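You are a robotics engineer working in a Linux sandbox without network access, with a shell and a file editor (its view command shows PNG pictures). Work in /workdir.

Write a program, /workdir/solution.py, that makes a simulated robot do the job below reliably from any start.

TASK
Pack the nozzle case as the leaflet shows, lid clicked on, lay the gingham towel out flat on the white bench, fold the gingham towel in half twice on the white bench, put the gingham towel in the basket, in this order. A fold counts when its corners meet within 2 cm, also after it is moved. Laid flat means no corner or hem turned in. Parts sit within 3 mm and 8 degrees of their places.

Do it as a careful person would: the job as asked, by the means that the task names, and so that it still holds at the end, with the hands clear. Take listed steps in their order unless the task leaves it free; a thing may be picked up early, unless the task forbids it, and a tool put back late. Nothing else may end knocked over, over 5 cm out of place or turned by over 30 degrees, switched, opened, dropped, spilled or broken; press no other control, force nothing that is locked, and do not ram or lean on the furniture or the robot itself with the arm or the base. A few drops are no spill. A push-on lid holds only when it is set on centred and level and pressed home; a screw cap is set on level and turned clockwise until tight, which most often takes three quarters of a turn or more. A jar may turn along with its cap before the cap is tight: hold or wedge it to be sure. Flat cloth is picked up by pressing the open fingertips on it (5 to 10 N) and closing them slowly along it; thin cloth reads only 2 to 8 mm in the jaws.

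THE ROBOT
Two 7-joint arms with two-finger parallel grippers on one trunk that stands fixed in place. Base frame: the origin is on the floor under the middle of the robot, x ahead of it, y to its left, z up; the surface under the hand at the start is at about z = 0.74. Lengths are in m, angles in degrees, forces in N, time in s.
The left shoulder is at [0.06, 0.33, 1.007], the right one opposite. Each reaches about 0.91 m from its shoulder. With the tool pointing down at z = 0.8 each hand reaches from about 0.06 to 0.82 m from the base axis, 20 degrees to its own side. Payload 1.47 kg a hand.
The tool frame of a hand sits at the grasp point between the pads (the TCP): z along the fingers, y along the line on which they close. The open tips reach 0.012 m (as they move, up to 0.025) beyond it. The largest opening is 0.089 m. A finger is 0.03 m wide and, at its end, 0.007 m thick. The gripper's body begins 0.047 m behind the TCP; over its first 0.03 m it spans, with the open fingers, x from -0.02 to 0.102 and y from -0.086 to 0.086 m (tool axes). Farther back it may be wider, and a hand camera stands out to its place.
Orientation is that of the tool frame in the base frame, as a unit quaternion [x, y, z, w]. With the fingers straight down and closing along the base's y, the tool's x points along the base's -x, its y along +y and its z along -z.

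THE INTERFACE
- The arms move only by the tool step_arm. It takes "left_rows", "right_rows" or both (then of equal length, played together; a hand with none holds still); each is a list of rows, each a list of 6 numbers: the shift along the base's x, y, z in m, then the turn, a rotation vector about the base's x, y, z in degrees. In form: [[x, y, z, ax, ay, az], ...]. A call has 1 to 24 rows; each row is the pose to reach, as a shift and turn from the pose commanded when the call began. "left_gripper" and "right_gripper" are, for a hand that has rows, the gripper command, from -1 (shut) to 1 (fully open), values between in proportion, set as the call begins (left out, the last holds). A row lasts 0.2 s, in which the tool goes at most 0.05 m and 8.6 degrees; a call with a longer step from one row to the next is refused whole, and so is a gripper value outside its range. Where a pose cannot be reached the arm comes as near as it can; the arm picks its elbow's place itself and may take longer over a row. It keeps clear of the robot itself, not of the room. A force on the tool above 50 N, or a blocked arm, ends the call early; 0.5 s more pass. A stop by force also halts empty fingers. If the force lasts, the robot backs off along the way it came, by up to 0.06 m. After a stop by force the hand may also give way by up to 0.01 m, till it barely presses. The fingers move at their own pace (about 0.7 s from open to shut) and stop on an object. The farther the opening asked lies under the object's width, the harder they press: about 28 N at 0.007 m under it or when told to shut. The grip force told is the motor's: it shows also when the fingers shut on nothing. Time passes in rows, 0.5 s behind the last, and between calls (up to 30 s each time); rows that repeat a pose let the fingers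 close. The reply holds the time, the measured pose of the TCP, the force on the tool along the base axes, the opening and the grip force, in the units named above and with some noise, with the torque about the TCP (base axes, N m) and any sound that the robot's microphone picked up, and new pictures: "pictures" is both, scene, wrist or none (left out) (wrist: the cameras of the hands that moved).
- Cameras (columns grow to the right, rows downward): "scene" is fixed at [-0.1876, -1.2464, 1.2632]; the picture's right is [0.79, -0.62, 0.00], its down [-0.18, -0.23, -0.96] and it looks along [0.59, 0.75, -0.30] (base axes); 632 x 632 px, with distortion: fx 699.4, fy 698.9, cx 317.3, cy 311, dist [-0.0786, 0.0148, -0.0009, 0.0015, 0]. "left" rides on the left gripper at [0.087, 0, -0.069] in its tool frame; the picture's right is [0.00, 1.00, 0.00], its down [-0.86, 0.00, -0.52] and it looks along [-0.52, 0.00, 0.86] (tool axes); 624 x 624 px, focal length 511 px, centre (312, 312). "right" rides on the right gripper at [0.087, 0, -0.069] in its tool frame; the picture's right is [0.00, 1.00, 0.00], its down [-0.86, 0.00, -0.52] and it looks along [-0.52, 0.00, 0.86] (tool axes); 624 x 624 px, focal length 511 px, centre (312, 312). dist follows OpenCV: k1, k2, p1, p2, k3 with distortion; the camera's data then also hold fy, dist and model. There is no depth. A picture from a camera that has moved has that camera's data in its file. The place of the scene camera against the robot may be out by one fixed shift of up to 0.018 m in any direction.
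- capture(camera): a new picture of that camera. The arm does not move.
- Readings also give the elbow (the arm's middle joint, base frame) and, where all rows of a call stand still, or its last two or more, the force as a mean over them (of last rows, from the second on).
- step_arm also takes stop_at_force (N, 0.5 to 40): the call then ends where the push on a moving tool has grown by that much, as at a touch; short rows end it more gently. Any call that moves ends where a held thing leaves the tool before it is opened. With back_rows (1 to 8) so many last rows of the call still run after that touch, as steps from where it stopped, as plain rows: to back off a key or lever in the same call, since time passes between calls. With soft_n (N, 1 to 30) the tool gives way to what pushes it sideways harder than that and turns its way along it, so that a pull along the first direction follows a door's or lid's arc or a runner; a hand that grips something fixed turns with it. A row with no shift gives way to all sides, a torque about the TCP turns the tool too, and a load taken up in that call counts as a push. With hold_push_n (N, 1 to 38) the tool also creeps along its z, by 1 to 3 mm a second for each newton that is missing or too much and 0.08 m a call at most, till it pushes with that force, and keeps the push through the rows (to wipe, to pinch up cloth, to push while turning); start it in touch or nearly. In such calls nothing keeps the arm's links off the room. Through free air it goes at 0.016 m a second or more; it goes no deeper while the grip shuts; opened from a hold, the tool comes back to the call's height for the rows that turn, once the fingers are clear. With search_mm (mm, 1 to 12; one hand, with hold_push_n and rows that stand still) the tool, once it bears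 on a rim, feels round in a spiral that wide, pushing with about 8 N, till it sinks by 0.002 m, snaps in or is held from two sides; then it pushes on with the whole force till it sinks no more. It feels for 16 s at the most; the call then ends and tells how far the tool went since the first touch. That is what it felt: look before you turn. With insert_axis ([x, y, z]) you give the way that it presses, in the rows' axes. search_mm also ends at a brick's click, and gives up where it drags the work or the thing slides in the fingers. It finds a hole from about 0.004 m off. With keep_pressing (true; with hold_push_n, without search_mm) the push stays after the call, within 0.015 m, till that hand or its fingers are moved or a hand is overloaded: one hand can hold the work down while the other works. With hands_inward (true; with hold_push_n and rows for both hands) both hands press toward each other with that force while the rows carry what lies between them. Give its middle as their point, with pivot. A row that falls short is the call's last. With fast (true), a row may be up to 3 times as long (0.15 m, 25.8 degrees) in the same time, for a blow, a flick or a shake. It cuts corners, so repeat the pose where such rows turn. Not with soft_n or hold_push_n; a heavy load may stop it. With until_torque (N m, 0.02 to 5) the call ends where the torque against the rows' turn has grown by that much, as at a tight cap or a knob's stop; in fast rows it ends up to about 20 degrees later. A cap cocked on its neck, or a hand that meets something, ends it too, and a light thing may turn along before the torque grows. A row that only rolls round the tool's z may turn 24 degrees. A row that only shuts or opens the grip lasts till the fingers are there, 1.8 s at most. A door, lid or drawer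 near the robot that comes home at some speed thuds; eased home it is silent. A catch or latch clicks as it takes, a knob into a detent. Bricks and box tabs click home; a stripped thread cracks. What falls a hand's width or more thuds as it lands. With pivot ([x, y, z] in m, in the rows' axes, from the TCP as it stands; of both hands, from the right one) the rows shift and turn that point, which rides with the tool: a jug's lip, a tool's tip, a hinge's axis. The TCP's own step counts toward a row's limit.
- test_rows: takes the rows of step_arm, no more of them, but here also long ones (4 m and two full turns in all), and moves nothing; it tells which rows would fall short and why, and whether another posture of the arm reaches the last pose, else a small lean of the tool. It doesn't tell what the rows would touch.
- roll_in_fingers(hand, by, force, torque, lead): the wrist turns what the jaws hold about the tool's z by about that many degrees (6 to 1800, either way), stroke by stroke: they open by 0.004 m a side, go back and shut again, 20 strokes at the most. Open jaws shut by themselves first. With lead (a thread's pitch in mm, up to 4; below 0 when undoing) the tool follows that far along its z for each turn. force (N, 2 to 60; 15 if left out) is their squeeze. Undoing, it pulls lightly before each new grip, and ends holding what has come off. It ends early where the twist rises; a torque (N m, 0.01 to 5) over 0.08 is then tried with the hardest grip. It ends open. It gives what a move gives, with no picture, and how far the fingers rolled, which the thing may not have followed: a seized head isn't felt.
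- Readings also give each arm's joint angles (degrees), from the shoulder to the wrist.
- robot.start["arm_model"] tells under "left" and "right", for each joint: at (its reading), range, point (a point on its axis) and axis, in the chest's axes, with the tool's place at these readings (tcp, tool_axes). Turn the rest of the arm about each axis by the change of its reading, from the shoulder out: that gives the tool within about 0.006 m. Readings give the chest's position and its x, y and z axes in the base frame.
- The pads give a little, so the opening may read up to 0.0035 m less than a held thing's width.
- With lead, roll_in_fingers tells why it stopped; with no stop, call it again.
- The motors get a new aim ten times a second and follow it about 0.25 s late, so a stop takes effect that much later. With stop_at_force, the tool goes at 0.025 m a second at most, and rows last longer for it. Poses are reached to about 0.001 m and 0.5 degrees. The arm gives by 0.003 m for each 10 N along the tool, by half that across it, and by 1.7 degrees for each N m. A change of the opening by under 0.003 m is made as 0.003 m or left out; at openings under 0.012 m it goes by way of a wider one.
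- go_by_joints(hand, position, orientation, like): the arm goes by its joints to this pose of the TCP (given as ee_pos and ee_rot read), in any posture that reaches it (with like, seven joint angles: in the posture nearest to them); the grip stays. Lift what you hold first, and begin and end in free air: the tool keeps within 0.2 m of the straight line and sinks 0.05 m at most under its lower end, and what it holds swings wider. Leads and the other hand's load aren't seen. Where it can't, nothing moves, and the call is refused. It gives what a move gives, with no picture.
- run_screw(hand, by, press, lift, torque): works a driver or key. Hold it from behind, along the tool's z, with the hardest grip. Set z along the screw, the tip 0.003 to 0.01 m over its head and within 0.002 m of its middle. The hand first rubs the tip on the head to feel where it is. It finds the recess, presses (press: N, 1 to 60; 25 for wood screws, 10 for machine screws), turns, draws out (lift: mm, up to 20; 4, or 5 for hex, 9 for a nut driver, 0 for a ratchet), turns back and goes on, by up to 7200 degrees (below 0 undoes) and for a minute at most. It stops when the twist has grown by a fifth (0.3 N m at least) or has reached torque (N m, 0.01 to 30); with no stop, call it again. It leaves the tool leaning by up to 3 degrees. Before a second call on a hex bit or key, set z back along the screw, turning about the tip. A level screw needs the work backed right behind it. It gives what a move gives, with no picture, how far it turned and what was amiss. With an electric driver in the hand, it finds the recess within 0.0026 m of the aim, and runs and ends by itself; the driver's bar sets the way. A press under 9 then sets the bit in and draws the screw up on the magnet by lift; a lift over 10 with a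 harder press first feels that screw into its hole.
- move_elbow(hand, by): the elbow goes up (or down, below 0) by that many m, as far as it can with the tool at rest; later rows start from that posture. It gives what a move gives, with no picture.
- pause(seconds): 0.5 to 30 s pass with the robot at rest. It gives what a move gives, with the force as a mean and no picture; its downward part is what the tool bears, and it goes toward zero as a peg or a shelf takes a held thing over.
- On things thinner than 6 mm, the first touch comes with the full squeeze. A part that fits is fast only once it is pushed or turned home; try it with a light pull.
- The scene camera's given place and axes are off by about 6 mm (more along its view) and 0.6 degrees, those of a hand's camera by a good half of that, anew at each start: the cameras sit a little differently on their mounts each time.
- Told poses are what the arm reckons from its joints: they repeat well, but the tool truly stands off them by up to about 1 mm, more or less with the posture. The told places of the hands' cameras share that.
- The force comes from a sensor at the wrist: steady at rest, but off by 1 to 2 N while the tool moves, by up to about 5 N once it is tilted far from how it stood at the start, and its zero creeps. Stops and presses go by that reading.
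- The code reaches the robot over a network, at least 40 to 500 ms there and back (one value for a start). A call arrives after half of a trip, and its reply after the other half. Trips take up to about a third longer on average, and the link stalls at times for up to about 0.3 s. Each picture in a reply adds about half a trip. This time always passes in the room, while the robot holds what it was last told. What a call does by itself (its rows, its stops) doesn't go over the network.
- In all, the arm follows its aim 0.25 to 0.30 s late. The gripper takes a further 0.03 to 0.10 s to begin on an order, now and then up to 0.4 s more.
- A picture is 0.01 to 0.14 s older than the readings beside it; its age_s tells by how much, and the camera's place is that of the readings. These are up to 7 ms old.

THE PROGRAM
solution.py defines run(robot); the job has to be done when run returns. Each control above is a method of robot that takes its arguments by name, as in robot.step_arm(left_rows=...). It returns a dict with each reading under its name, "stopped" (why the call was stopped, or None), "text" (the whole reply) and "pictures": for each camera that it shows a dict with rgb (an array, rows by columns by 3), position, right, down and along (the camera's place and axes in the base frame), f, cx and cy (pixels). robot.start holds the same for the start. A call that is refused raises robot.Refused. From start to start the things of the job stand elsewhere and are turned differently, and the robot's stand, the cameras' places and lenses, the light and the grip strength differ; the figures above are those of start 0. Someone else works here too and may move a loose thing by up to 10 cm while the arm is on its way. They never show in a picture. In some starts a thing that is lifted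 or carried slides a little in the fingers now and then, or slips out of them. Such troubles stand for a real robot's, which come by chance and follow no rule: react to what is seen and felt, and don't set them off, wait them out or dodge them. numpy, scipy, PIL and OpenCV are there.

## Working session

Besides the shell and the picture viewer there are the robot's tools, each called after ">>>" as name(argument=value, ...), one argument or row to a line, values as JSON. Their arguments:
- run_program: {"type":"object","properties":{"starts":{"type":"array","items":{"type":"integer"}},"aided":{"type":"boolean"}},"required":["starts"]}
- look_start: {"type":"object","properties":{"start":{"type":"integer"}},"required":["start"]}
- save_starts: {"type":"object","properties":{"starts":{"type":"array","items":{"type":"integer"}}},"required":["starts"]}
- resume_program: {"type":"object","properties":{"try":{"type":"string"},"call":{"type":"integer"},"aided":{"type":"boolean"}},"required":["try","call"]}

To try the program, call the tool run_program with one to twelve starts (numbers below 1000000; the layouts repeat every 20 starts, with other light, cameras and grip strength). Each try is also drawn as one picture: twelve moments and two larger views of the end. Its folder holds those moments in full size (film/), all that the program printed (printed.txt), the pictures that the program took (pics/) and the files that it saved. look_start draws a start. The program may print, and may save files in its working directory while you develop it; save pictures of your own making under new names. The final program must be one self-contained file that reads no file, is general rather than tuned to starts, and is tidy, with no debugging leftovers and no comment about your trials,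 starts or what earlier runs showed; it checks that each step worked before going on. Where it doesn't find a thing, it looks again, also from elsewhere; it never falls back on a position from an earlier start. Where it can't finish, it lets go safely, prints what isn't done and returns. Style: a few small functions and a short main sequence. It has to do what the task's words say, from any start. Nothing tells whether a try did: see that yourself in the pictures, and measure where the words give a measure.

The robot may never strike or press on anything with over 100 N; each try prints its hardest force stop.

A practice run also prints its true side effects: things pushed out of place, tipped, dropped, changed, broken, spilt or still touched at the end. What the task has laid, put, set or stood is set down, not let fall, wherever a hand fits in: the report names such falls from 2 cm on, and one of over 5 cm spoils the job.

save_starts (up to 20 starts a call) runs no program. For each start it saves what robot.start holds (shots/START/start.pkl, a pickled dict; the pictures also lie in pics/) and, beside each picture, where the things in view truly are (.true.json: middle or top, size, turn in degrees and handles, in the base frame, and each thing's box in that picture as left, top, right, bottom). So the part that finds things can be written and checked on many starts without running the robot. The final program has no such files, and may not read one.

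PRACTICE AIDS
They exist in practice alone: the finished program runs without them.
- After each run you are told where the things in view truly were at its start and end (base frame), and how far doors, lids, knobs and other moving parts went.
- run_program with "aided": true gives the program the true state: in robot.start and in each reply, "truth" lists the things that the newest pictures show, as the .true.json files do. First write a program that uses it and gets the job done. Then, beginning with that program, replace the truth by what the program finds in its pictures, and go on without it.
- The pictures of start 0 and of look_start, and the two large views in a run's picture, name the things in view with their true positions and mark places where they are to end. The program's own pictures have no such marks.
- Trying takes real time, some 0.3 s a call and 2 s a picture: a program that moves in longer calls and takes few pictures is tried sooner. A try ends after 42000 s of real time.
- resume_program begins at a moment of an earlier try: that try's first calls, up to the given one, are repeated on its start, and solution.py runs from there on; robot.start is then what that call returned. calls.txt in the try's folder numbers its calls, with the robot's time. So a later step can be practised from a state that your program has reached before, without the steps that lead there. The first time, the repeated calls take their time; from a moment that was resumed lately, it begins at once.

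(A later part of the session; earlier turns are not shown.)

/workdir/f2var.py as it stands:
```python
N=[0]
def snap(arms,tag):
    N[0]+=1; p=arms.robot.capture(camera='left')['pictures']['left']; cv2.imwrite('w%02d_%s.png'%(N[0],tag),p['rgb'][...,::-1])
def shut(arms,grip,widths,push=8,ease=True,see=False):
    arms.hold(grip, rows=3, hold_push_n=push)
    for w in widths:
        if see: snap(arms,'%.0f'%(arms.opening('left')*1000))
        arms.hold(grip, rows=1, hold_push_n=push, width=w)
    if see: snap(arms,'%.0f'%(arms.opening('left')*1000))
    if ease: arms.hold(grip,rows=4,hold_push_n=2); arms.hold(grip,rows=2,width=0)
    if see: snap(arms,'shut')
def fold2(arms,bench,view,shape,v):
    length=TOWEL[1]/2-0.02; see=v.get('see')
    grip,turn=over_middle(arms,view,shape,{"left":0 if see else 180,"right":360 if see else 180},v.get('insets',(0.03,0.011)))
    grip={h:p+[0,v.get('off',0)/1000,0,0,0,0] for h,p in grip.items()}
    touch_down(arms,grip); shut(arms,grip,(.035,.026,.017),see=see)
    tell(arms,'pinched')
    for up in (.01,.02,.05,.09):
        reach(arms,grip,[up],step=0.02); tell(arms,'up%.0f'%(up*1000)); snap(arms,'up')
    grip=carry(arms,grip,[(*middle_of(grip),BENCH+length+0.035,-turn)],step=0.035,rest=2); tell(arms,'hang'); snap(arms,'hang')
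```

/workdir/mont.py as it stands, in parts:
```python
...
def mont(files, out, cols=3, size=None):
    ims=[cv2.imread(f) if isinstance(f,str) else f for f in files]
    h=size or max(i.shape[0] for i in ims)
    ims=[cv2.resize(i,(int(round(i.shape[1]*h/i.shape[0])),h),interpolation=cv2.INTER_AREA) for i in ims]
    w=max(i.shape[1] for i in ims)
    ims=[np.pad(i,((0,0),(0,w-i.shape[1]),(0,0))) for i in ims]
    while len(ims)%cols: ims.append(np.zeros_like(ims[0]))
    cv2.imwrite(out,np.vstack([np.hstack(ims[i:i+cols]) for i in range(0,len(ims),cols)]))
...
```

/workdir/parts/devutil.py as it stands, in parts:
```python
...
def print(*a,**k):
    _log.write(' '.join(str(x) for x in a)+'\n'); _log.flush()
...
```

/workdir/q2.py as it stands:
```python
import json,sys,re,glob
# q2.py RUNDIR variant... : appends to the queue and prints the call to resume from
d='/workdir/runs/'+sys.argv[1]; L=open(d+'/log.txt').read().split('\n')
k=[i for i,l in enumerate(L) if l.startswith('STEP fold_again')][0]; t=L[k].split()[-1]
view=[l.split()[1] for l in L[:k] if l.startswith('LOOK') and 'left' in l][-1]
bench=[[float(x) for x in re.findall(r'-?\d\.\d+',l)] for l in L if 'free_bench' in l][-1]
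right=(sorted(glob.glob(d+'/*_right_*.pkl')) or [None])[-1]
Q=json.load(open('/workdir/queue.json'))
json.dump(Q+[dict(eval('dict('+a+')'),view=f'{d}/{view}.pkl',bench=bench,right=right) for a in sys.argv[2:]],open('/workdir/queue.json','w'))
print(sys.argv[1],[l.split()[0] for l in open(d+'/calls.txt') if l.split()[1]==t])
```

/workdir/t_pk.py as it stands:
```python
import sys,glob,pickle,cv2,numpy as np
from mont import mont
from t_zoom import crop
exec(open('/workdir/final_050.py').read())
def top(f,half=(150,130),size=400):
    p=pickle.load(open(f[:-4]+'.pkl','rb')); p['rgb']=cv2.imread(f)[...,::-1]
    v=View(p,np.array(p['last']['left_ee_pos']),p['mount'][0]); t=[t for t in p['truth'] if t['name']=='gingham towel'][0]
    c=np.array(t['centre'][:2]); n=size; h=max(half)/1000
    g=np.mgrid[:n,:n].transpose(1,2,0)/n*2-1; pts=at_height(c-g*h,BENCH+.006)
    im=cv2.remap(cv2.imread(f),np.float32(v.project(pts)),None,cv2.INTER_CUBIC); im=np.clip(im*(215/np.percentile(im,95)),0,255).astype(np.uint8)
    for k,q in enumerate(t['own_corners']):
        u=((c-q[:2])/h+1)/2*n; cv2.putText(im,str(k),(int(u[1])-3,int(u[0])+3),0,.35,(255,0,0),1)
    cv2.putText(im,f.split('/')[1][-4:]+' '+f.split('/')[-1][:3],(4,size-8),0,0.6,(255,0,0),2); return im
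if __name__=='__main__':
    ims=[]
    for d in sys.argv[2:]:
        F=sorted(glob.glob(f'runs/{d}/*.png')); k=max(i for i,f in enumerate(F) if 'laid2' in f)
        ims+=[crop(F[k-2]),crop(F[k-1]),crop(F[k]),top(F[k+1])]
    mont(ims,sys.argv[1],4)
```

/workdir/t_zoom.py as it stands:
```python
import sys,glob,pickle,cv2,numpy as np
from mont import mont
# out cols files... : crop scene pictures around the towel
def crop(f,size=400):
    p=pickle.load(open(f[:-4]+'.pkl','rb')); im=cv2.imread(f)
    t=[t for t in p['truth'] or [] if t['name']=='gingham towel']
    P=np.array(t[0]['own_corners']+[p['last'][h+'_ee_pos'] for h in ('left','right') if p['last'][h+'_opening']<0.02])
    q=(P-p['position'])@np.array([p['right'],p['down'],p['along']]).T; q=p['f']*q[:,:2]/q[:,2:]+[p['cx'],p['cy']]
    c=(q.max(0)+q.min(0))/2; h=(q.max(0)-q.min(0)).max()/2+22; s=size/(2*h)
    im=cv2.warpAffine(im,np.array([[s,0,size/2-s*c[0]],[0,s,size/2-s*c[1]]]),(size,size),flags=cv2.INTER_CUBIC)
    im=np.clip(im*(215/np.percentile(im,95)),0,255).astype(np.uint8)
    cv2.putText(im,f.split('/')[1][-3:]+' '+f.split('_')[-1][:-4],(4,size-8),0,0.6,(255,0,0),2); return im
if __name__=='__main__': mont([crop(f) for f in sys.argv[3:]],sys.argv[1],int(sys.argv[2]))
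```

View /workdir/v/a.png

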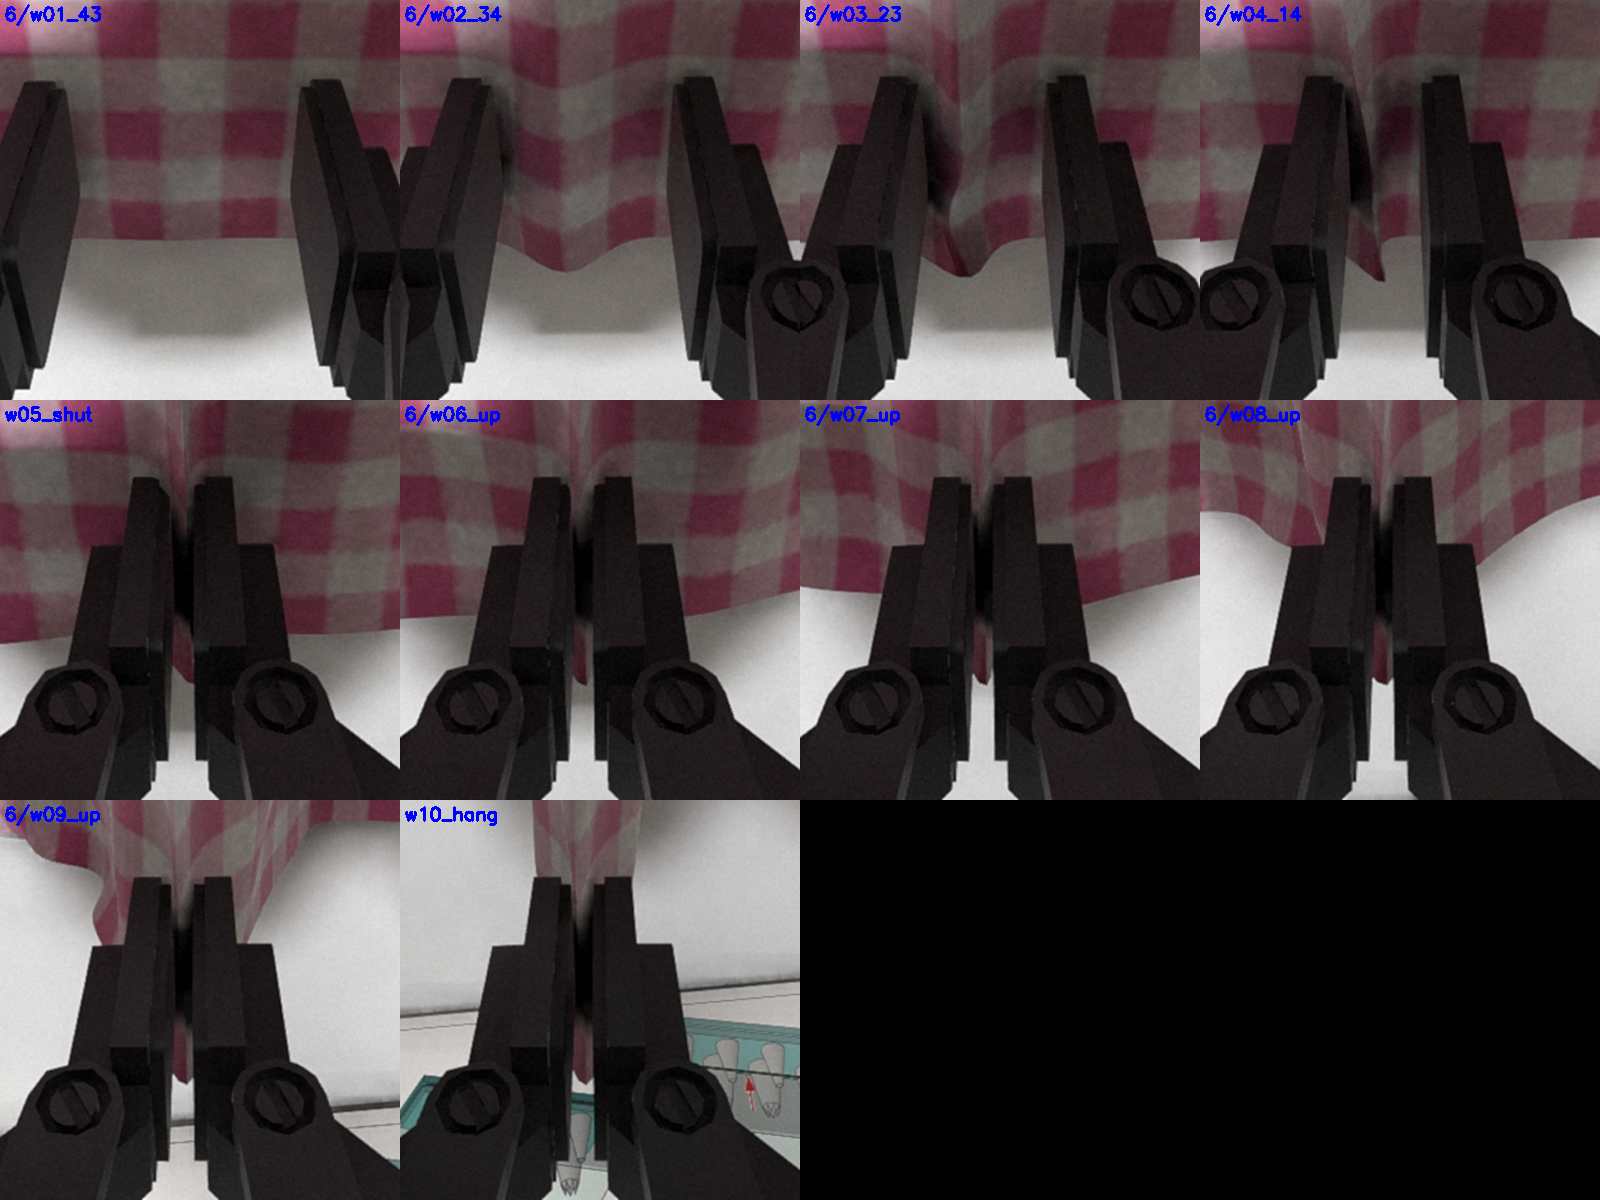

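```bash
cd /workdir; python3 - <<'E'
import glob,json
from t_pk import *
d='runs/050_start1200'
F=sorted(glob.glob(d+'/0*left_overview.png'))
P=sorted(glob.glob(d+'/pics/*_right.png')); 
t=[int(l.split()[0]) for l in open(d+'/calls.txt')]
k=int(F[1].split('/')[-1][:3])
L=[f for f in sorted(glob.glob(d+'/pics/*_left.png')) if f.replace('left','right') in P and '000' not in f]
print(L)
mont([top(F[1],(190,190),624),cv2.imread(L[0]),cv2.imread(L[0].replace('left','right')),top(F[2],(270,270),624),cv2.imread(L[1]),cv2.imread(L[1].replace('left','right'))],'v/a.png',3,530)
E
```

```text
['runs/050_start1200/pics/192_left.png', 'runs/050_start1200/pics/229_left.png', 'runs/050_start1200/pics/297_left.png', 'runs/050_start1200/pics/320_left.png']
```

View /workdir/v/a.png

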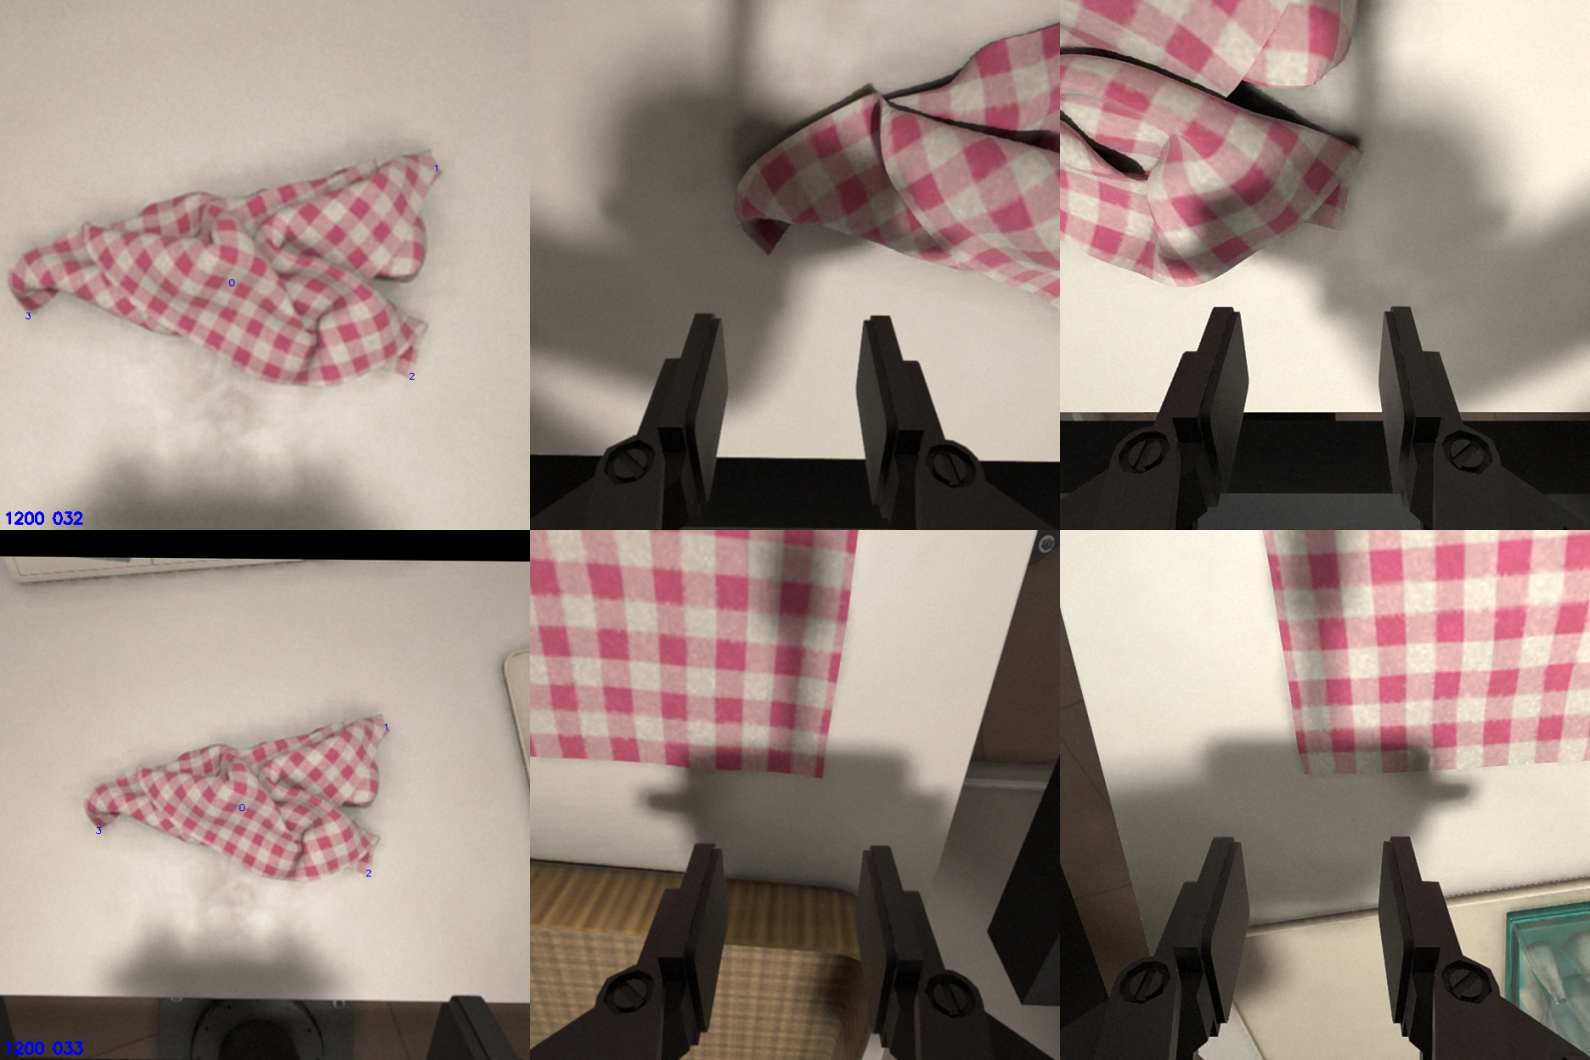

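```bash
cd /workdir && ls && wc -l src/* && cat build.py && cat src/a_head.py src/b_arms.py
```

```text
build.py
crop.py
dev.py
devhook.py
exp1.py
exp2.py
exp3.py
exp6.py
exp7.py
exp9.py
f2var.py
final_050.py
layouts.pkl
m_c3.py
m_c4.py
m_c5.py
m_cl.py
m_cloth.py
m_cloth2.py
m_d1.py
m_d2.py
m_d3.py
m_dry.py
m_dry2.py
m_ear.py
m_elb.py
m_f2.py
m_full.py
m_hooks.py
m_l1.py
m_log.py
m_noz.py
m_p2.py
m_r1.py
m_r2.py
m_r3.py
m_r4.py
m_r5.py
mont.py
parts
pics
q.py
q2.py
queue.json
runs
shots
solution.py
src
src_bak_015
src_bak_016
src_bak_017
src_bak_019
src_bak_024
src_bak_025
src_bak_026
src_bak_050
start0
sumcloth.py
sumf2.py
sumfold.py
sumlog.py
sumnoz.py
sump.py
sumst.py
t_cal.py
t_cal2.py
t_case.py
t_ear.py
t_ear2.py
t_elb.py
t_elb2.py
t_f1.py
t_f2.py
t_fake.py
t_held0.py
t_held1.py
t_held2.py
t_lid.py
t_noz0.py
t_noz1.py
t_noz2.py
t_noz3.py
t_off.py
t_over.py
t_p1.py
t_p2.py
t_pin.py
t_pk.py
t_place.py
t_plan.py
t_r.py
t_r2.py
t_r2s.py
t_r3.py
t_r4.py
t_see.py
t_see2.py
t_see3.py
t_see4.py
t_see5.py
t_see6.py
t_tip.py
t_x.py
t_zoom.py
v
   91 src/a_head.py
  133 src/b_arms.py
  283 src/c_case.py
  122 src/d_see.py
  417 src/e_towel.py
   28 src/z_main.py
 1074 total
import sys,glob
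# usage: build.py [dev_main.py]  -> solution.py
src=''.join(open(f).read() for f in sorted(glob.glob('/workdir/src/[a-y]_*.py')))
if len(sys.argv)>1:
    src+=(open('/workdir/src/z_main.py').read() if glob.glob('/workdir/src/z_main.py') else '')+'\n'+open('/workdir/devhook.py').read()+'\n'+open(sys.argv[1]).read()
else: src+=open('/workdir/src/z_main.py').read()
open('/workdir/solution.py','w').write(src); compile(src,'solution.py','exec'); print(len(src.split('\n')),'lines')
"""Packs the nozzle case, then spreads the gingham towel, folds it twice and lays it in the basket."""
from collections import namedtuple
from contextlib import suppress
from itertools import product

import cv2
import numpy as np
from scipy.ndimage import map_coordinates
from scipy.spatial.transform import Rotation

BENCH = 0.74
WIDE = 0.089
BOTH, LEFT, RIGHT = ("left", "right"), ("left",), ("right",)
SHOULDER = {"left": np.array([0.06, 0.33, 1.007]), "right": np.array([0.06, -0.33, 1.007])}
MOUNT = np.array([0.0, -0.0388, -0.104])


class Setback(Exception):
    """A step did not go as planned; the caller looks again and tries anew."""


# ---------------------------------------------------------------- geometry

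def unit(angle):
    return np.stack([np.cos(np.radians(angle)), np.sin(np.radians(angle))], -1)


def heading(v):
    return np.degrees(np.arctan2(v[1], v[0]))


def wrap(angle, about=0.0, period=360.0):
    return about + (angle - about + period / 2) % period - period / 2


def at_height(xy, z):
    return np.concatenate([xy, np.broadcast_to(z, np.shape(xy)[:-1])[..., None]], -1)


def pose(xy, z, yaw=180.0, pitch=0.0):
    """Tool pose; the camera faces towards yaw, and a pitch of -31 makes it look straight down."""
    return np.array([xy[0], xy[1], z, yaw, pitch, 0.0])


def rotation(p):
    return Rotation.from_euler("ZYX", [p[3], -p[4], p[5]], degrees=True) * Rotation.from_quat([0, 1, 0, 0])


def strain(hand, p, elbow_limit=1.0):
    """1 where a pose is too far out, -1 where it folds the arm up or puts its elbow too far left, else 0."""
    along = rotation(p).apply([0, 0, 1])
    wrist = p[:3] - 0.247 * along - SHOULDER[hand]
    if np.hypot(wrist @ along, np.linalg.norm(np.cross(wrist, along)) - 0.076) > (0.64 if p[2] < 0.8 else 0.63):
        return 1
    out = np.linalg.norm(wrist[:2])
    span = np.hypot(out - 0.076, wrist[2])
    upper_arm = np.arctan2(wrist[2], out - 0.076) + np.arccos(np.clip((span - 0.035 / span) / 0.594, -1, 1))
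    elbow = SHOULDER[hand][1] + 0.297 * np.cos(upper_arm) * wrist[1] / out
    return -int(p[2] > 0.9 and out < 0.26 or 0.82 < p[2] < 1.15 and elbow > elbow_limit)


def leaned(hand, p, elbow_limit=1.0):
    """The pose with the tool leaned as far as the arm needs to reach it."""
    way, out = strain(hand, p, elbow_limit), heading(p[:2] - SHOULDER[hand][:2])
    for lean in range(0, 50, 2):
        q = p + np.r_[0, 0, 0, 0, way * lean * unit(out - p[3])]
        if strain(hand, q, elbow_limit) * way <= 0:
            break
    return q


def overhead(hand, xy, z):
    """The pose in which the hand's camera looks at a point of the bench from this height, straight down if it can."""
    for slant in range(0, 32, 3):
        p = pose(np.add(xy, [(z - BENCH) * np.tan(np.radians(slant)), 0]), z, 180, slant - 31)
        p[:3] -= rotation(p).apply([0.087, 0, -0.069])
        if strain(hand, p) >= 0:
            break
    return p


def search(score, guess, span, steps=7, rounds=5):
    """Coarse-to-fine grid search; returns the best parameters and their score."""
    grid = np.array(list(product(np.linspace(-1, 1, steps), repeat=len(guess))))
    for level in range(rounds):
        tries = guess + grid * span * (2.5 / steps) ** level
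        scores = score(tries)
        guess = tries[np.argmax(scores)]
    return guess, scores.max()


# ---------------------------------------------------------------- cameras and arms

class View:
    """One picture of a hand camera, which stands off the TCP by mount (in the camera's axes)."""

    def __init__(self, picture, tcp, mount):
        self.rgb = picture["rgb"].astype(np.float32)
        self.grey = self.rgb.mean(2)
        self.axes = np.array([picture["right"], picture["down"], picture["along"]])
        self.position = tcp + mount @ self.axes
        self.f, self.centre = picture["f"], np.array([picture["cx"], picture["cy"]]) - 0.5

    def project(self, points):
        local = (points - self.position) @ self.axes.T
        return self.f * local[..., :2] / np.maximum(local[..., 2:], 1e-3) + self.centre

    def sees(self, points, margin=0):
        return np.all(np.abs(self.project(points) - self.centre) < self.centre - margin, -1)

    def sample(self, image, points):
        pixels = self.project(points)
        return map_coordinates(image, [pixels[..., 1], pixels[..., 0]], order=1, mode="nearest")

    def on_plane(self, pixels, z):
        rays = at_height((pixels - self.centre) / self.f, 1.0) @ self.axes
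        return self.position[:2] + rays[..., :2] * (z - self.position[2]) / np.minimum(rays[..., 2:], -1e-3)


def fit_mount(picture, tcp, turn):
    """Where the hand's camera really sits, from the outline of the wide open fingers."""
    view, along = View(picture, tcp, MOUNT), np.linspace(0.15, 0.9, 12)[:, None]
    edge = np.array([-0.015, 0.045, 0.012]) + np.vstack([along * [0.03, 0, 0], along * [0, 0, -0.012]])
    edge = np.vstack([edge, edge * [1, -1, 1]])
    outward = np.tile(np.repeat([[0, 0, 1.0], [-1, 0, 0]], 12, 0), (2, 1))
    points = np.array([tcp + turn.apply(edge + outward * d / 1000) for d in (0.4, 1.2, 4, -0.4, -1.2, -4)])
    dark = np.median(view.sample(view.grey, tcp + turn.apply(edge * [0.3, 1, 0])))
    light = np.clip((view.grey - dark) / (dark + 30), 0.2, 1.2)

    def score(mounts):
        values = view.sample(light, points - ((mounts - MOUNT) @ view.axes)[:, None, None])
        return (values[:, :3] - values[:, 3:]).mean((1, 2))
    return search(score, MOUNT, np.array([0.008, 0.008, 0.014]), steps=9)


class Arms:
    """Absolute poses and calibrated pictures on top of the robot's relative rows."""

    def __init__(self, robot):
        self.robot, self.last = robot, robot.start
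        self.yaw = {"left": 180 + self.last["left_joint angles"][6], "right": 180 - self.last["right_joint angles"][6]}
        self.mount = {hand: (MOUNT, 0.0) for hand in BOTH}
        self.elbow_limit = 0.385
        for hand in BOTH:
            if hand in self.last["pictures"]:
                self.view(hand)

    def at(self, hand):
        turn = Rotation.from_quat(self.last[hand + "_ee_rot"]) * Rotation.from_quat([0, 1, 0, 0]).inv()
        yaw, pitch, roll = turn.as_euler("ZYX", degrees=True)
        return np.r_[self.last[hand + "_ee_pos"], wrap(yaw, self.yaw[hand]), -pitch, roll]

    def opening(self, hand):
        return self.last[hand + "_opening"]

    def view(self, hand):
        picture, here = self.last["pictures"][hand], self.at(hand)
        if self.opening(hand) > WIDE - 0.001 and self.mount[hand][1] < 0.9:
            self.mount[hand] = max(self.mount[hand], fit_mount(picture, here[:3], rotation(here)), key=lambda m: m[1])
        return View(picture, here[:3], self.mount[hand][0])

    def look(self, hand):
        self.hold([hand], pictures="wrist")
        return self.view(hand)

    def play(self, rows, width=None, **options):
        """Plays equally long lists of poses; tells whether a touch that was asked for ended them."""
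        for first in range(0, len(next(iter(rows.values()))), 24):
            call = dict(options)
            for hand, poses in rows.items():
                here, part = self.at(hand), poses[first:first + 24]
                call[hand + "_rows"] = [
                    np.r_[p[:3] - here[:3], (rotation(p) * rotation(here).inv()).as_rotvec(degrees=True)].tolist()
                    for p in part]
                if width is not None:
                    call[hand + "_gripper"] = float(np.clip(2 * width / WIDE - 1, -1, 1))
            self.last = self.robot.step_arm(**call)
            self.yaw.update({hand: self.at(hand)[3] for hand in rows})
            stop = self.last["stopped"]
            if stop and "stop_at_force" in options and "changed by" in stop:
                return True
            if stop and not ("hold_push_n" in options and "held thing" in stop):
                raise Setback(stop)
            off = max(np.linalg.norm(self.at(h)[:3] - poses[first:first + 24][-1][:3]) for h, poses in rows.items())
            if off > 0.015 and "hold_push_n" not in options:
                raise Setback("a pose was out of reach")
        return False

    def raise_elbow(self):
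        """Brings the left elbow back over its arm, where it is clear of the wall."""
        if abs(self.last["left_joint angles"][2]) > 20:
            self.last = self.robot.move_elbow(hand="left", by=0.2)

    def unwind(self, hand):
        """Takes the twist out of an upper arm that has wound itself up; for a hand in free air at a yaw of 180."""
        joints, here = self.last[hand + "_joint angles"], self.at(hand)
        if abs(joints[2]) > 40:
            swing = float(wrap(joints[0] + joints[2]))
            with suppress(self.robot.Refused):
                self.last = self.robot.go_by_joints(hand=hand, position=here[:3].tolist(),
                                                    orientation=rotation(here).as_quat().tolist(),
                                                    like=[swing, -15, 0, joints[3], 0, joints[5], swing])

    def move(self, paths, step=0.048, rest=0, **options):
        """Moves one or both hands in straight lines through a pose or a list of poses."""
        if "left" in paths and self.last["left_elbow"][1] > 0.385:
            self.raise_elbow()
        ways = {hand: [self.at(hand)] + [leaned(hand, p, self.elbow_limit) for p in np.atleast_2d(path)]
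                for hand, path in paths.items()}
        rows = {hand: [] for hand in ways}
        for leg in range(1, len(next(iter(ways.values())))):
            spans = [way[leg] - way[leg - 1] for way in ways.values()]
            count = max(max(np.linalg.norm(s[:3]) / step, np.linalg.norm(s[3:]) / 7.0) for s in spans)
            for hand, way in ways.items():
                rows[hand] += list(np.linspace(way[leg - 1], way[leg], max(int(np.ceil(count)), 1) + 1)[1:])
        return self.play({hand: r + r[-1:] * rest for hand, r in rows.items()}, **options)

    def rise(self, hands, by, **options):
        return self.move({hand: self.at(hand) + [0, 0, by, 0, 0, 0] for hand in hands}, **options)

    def hold(self, hands, rows=1, **options):
        return self.play({hand: [self.at(hand)] * rows for hand in hands}, **options)
```

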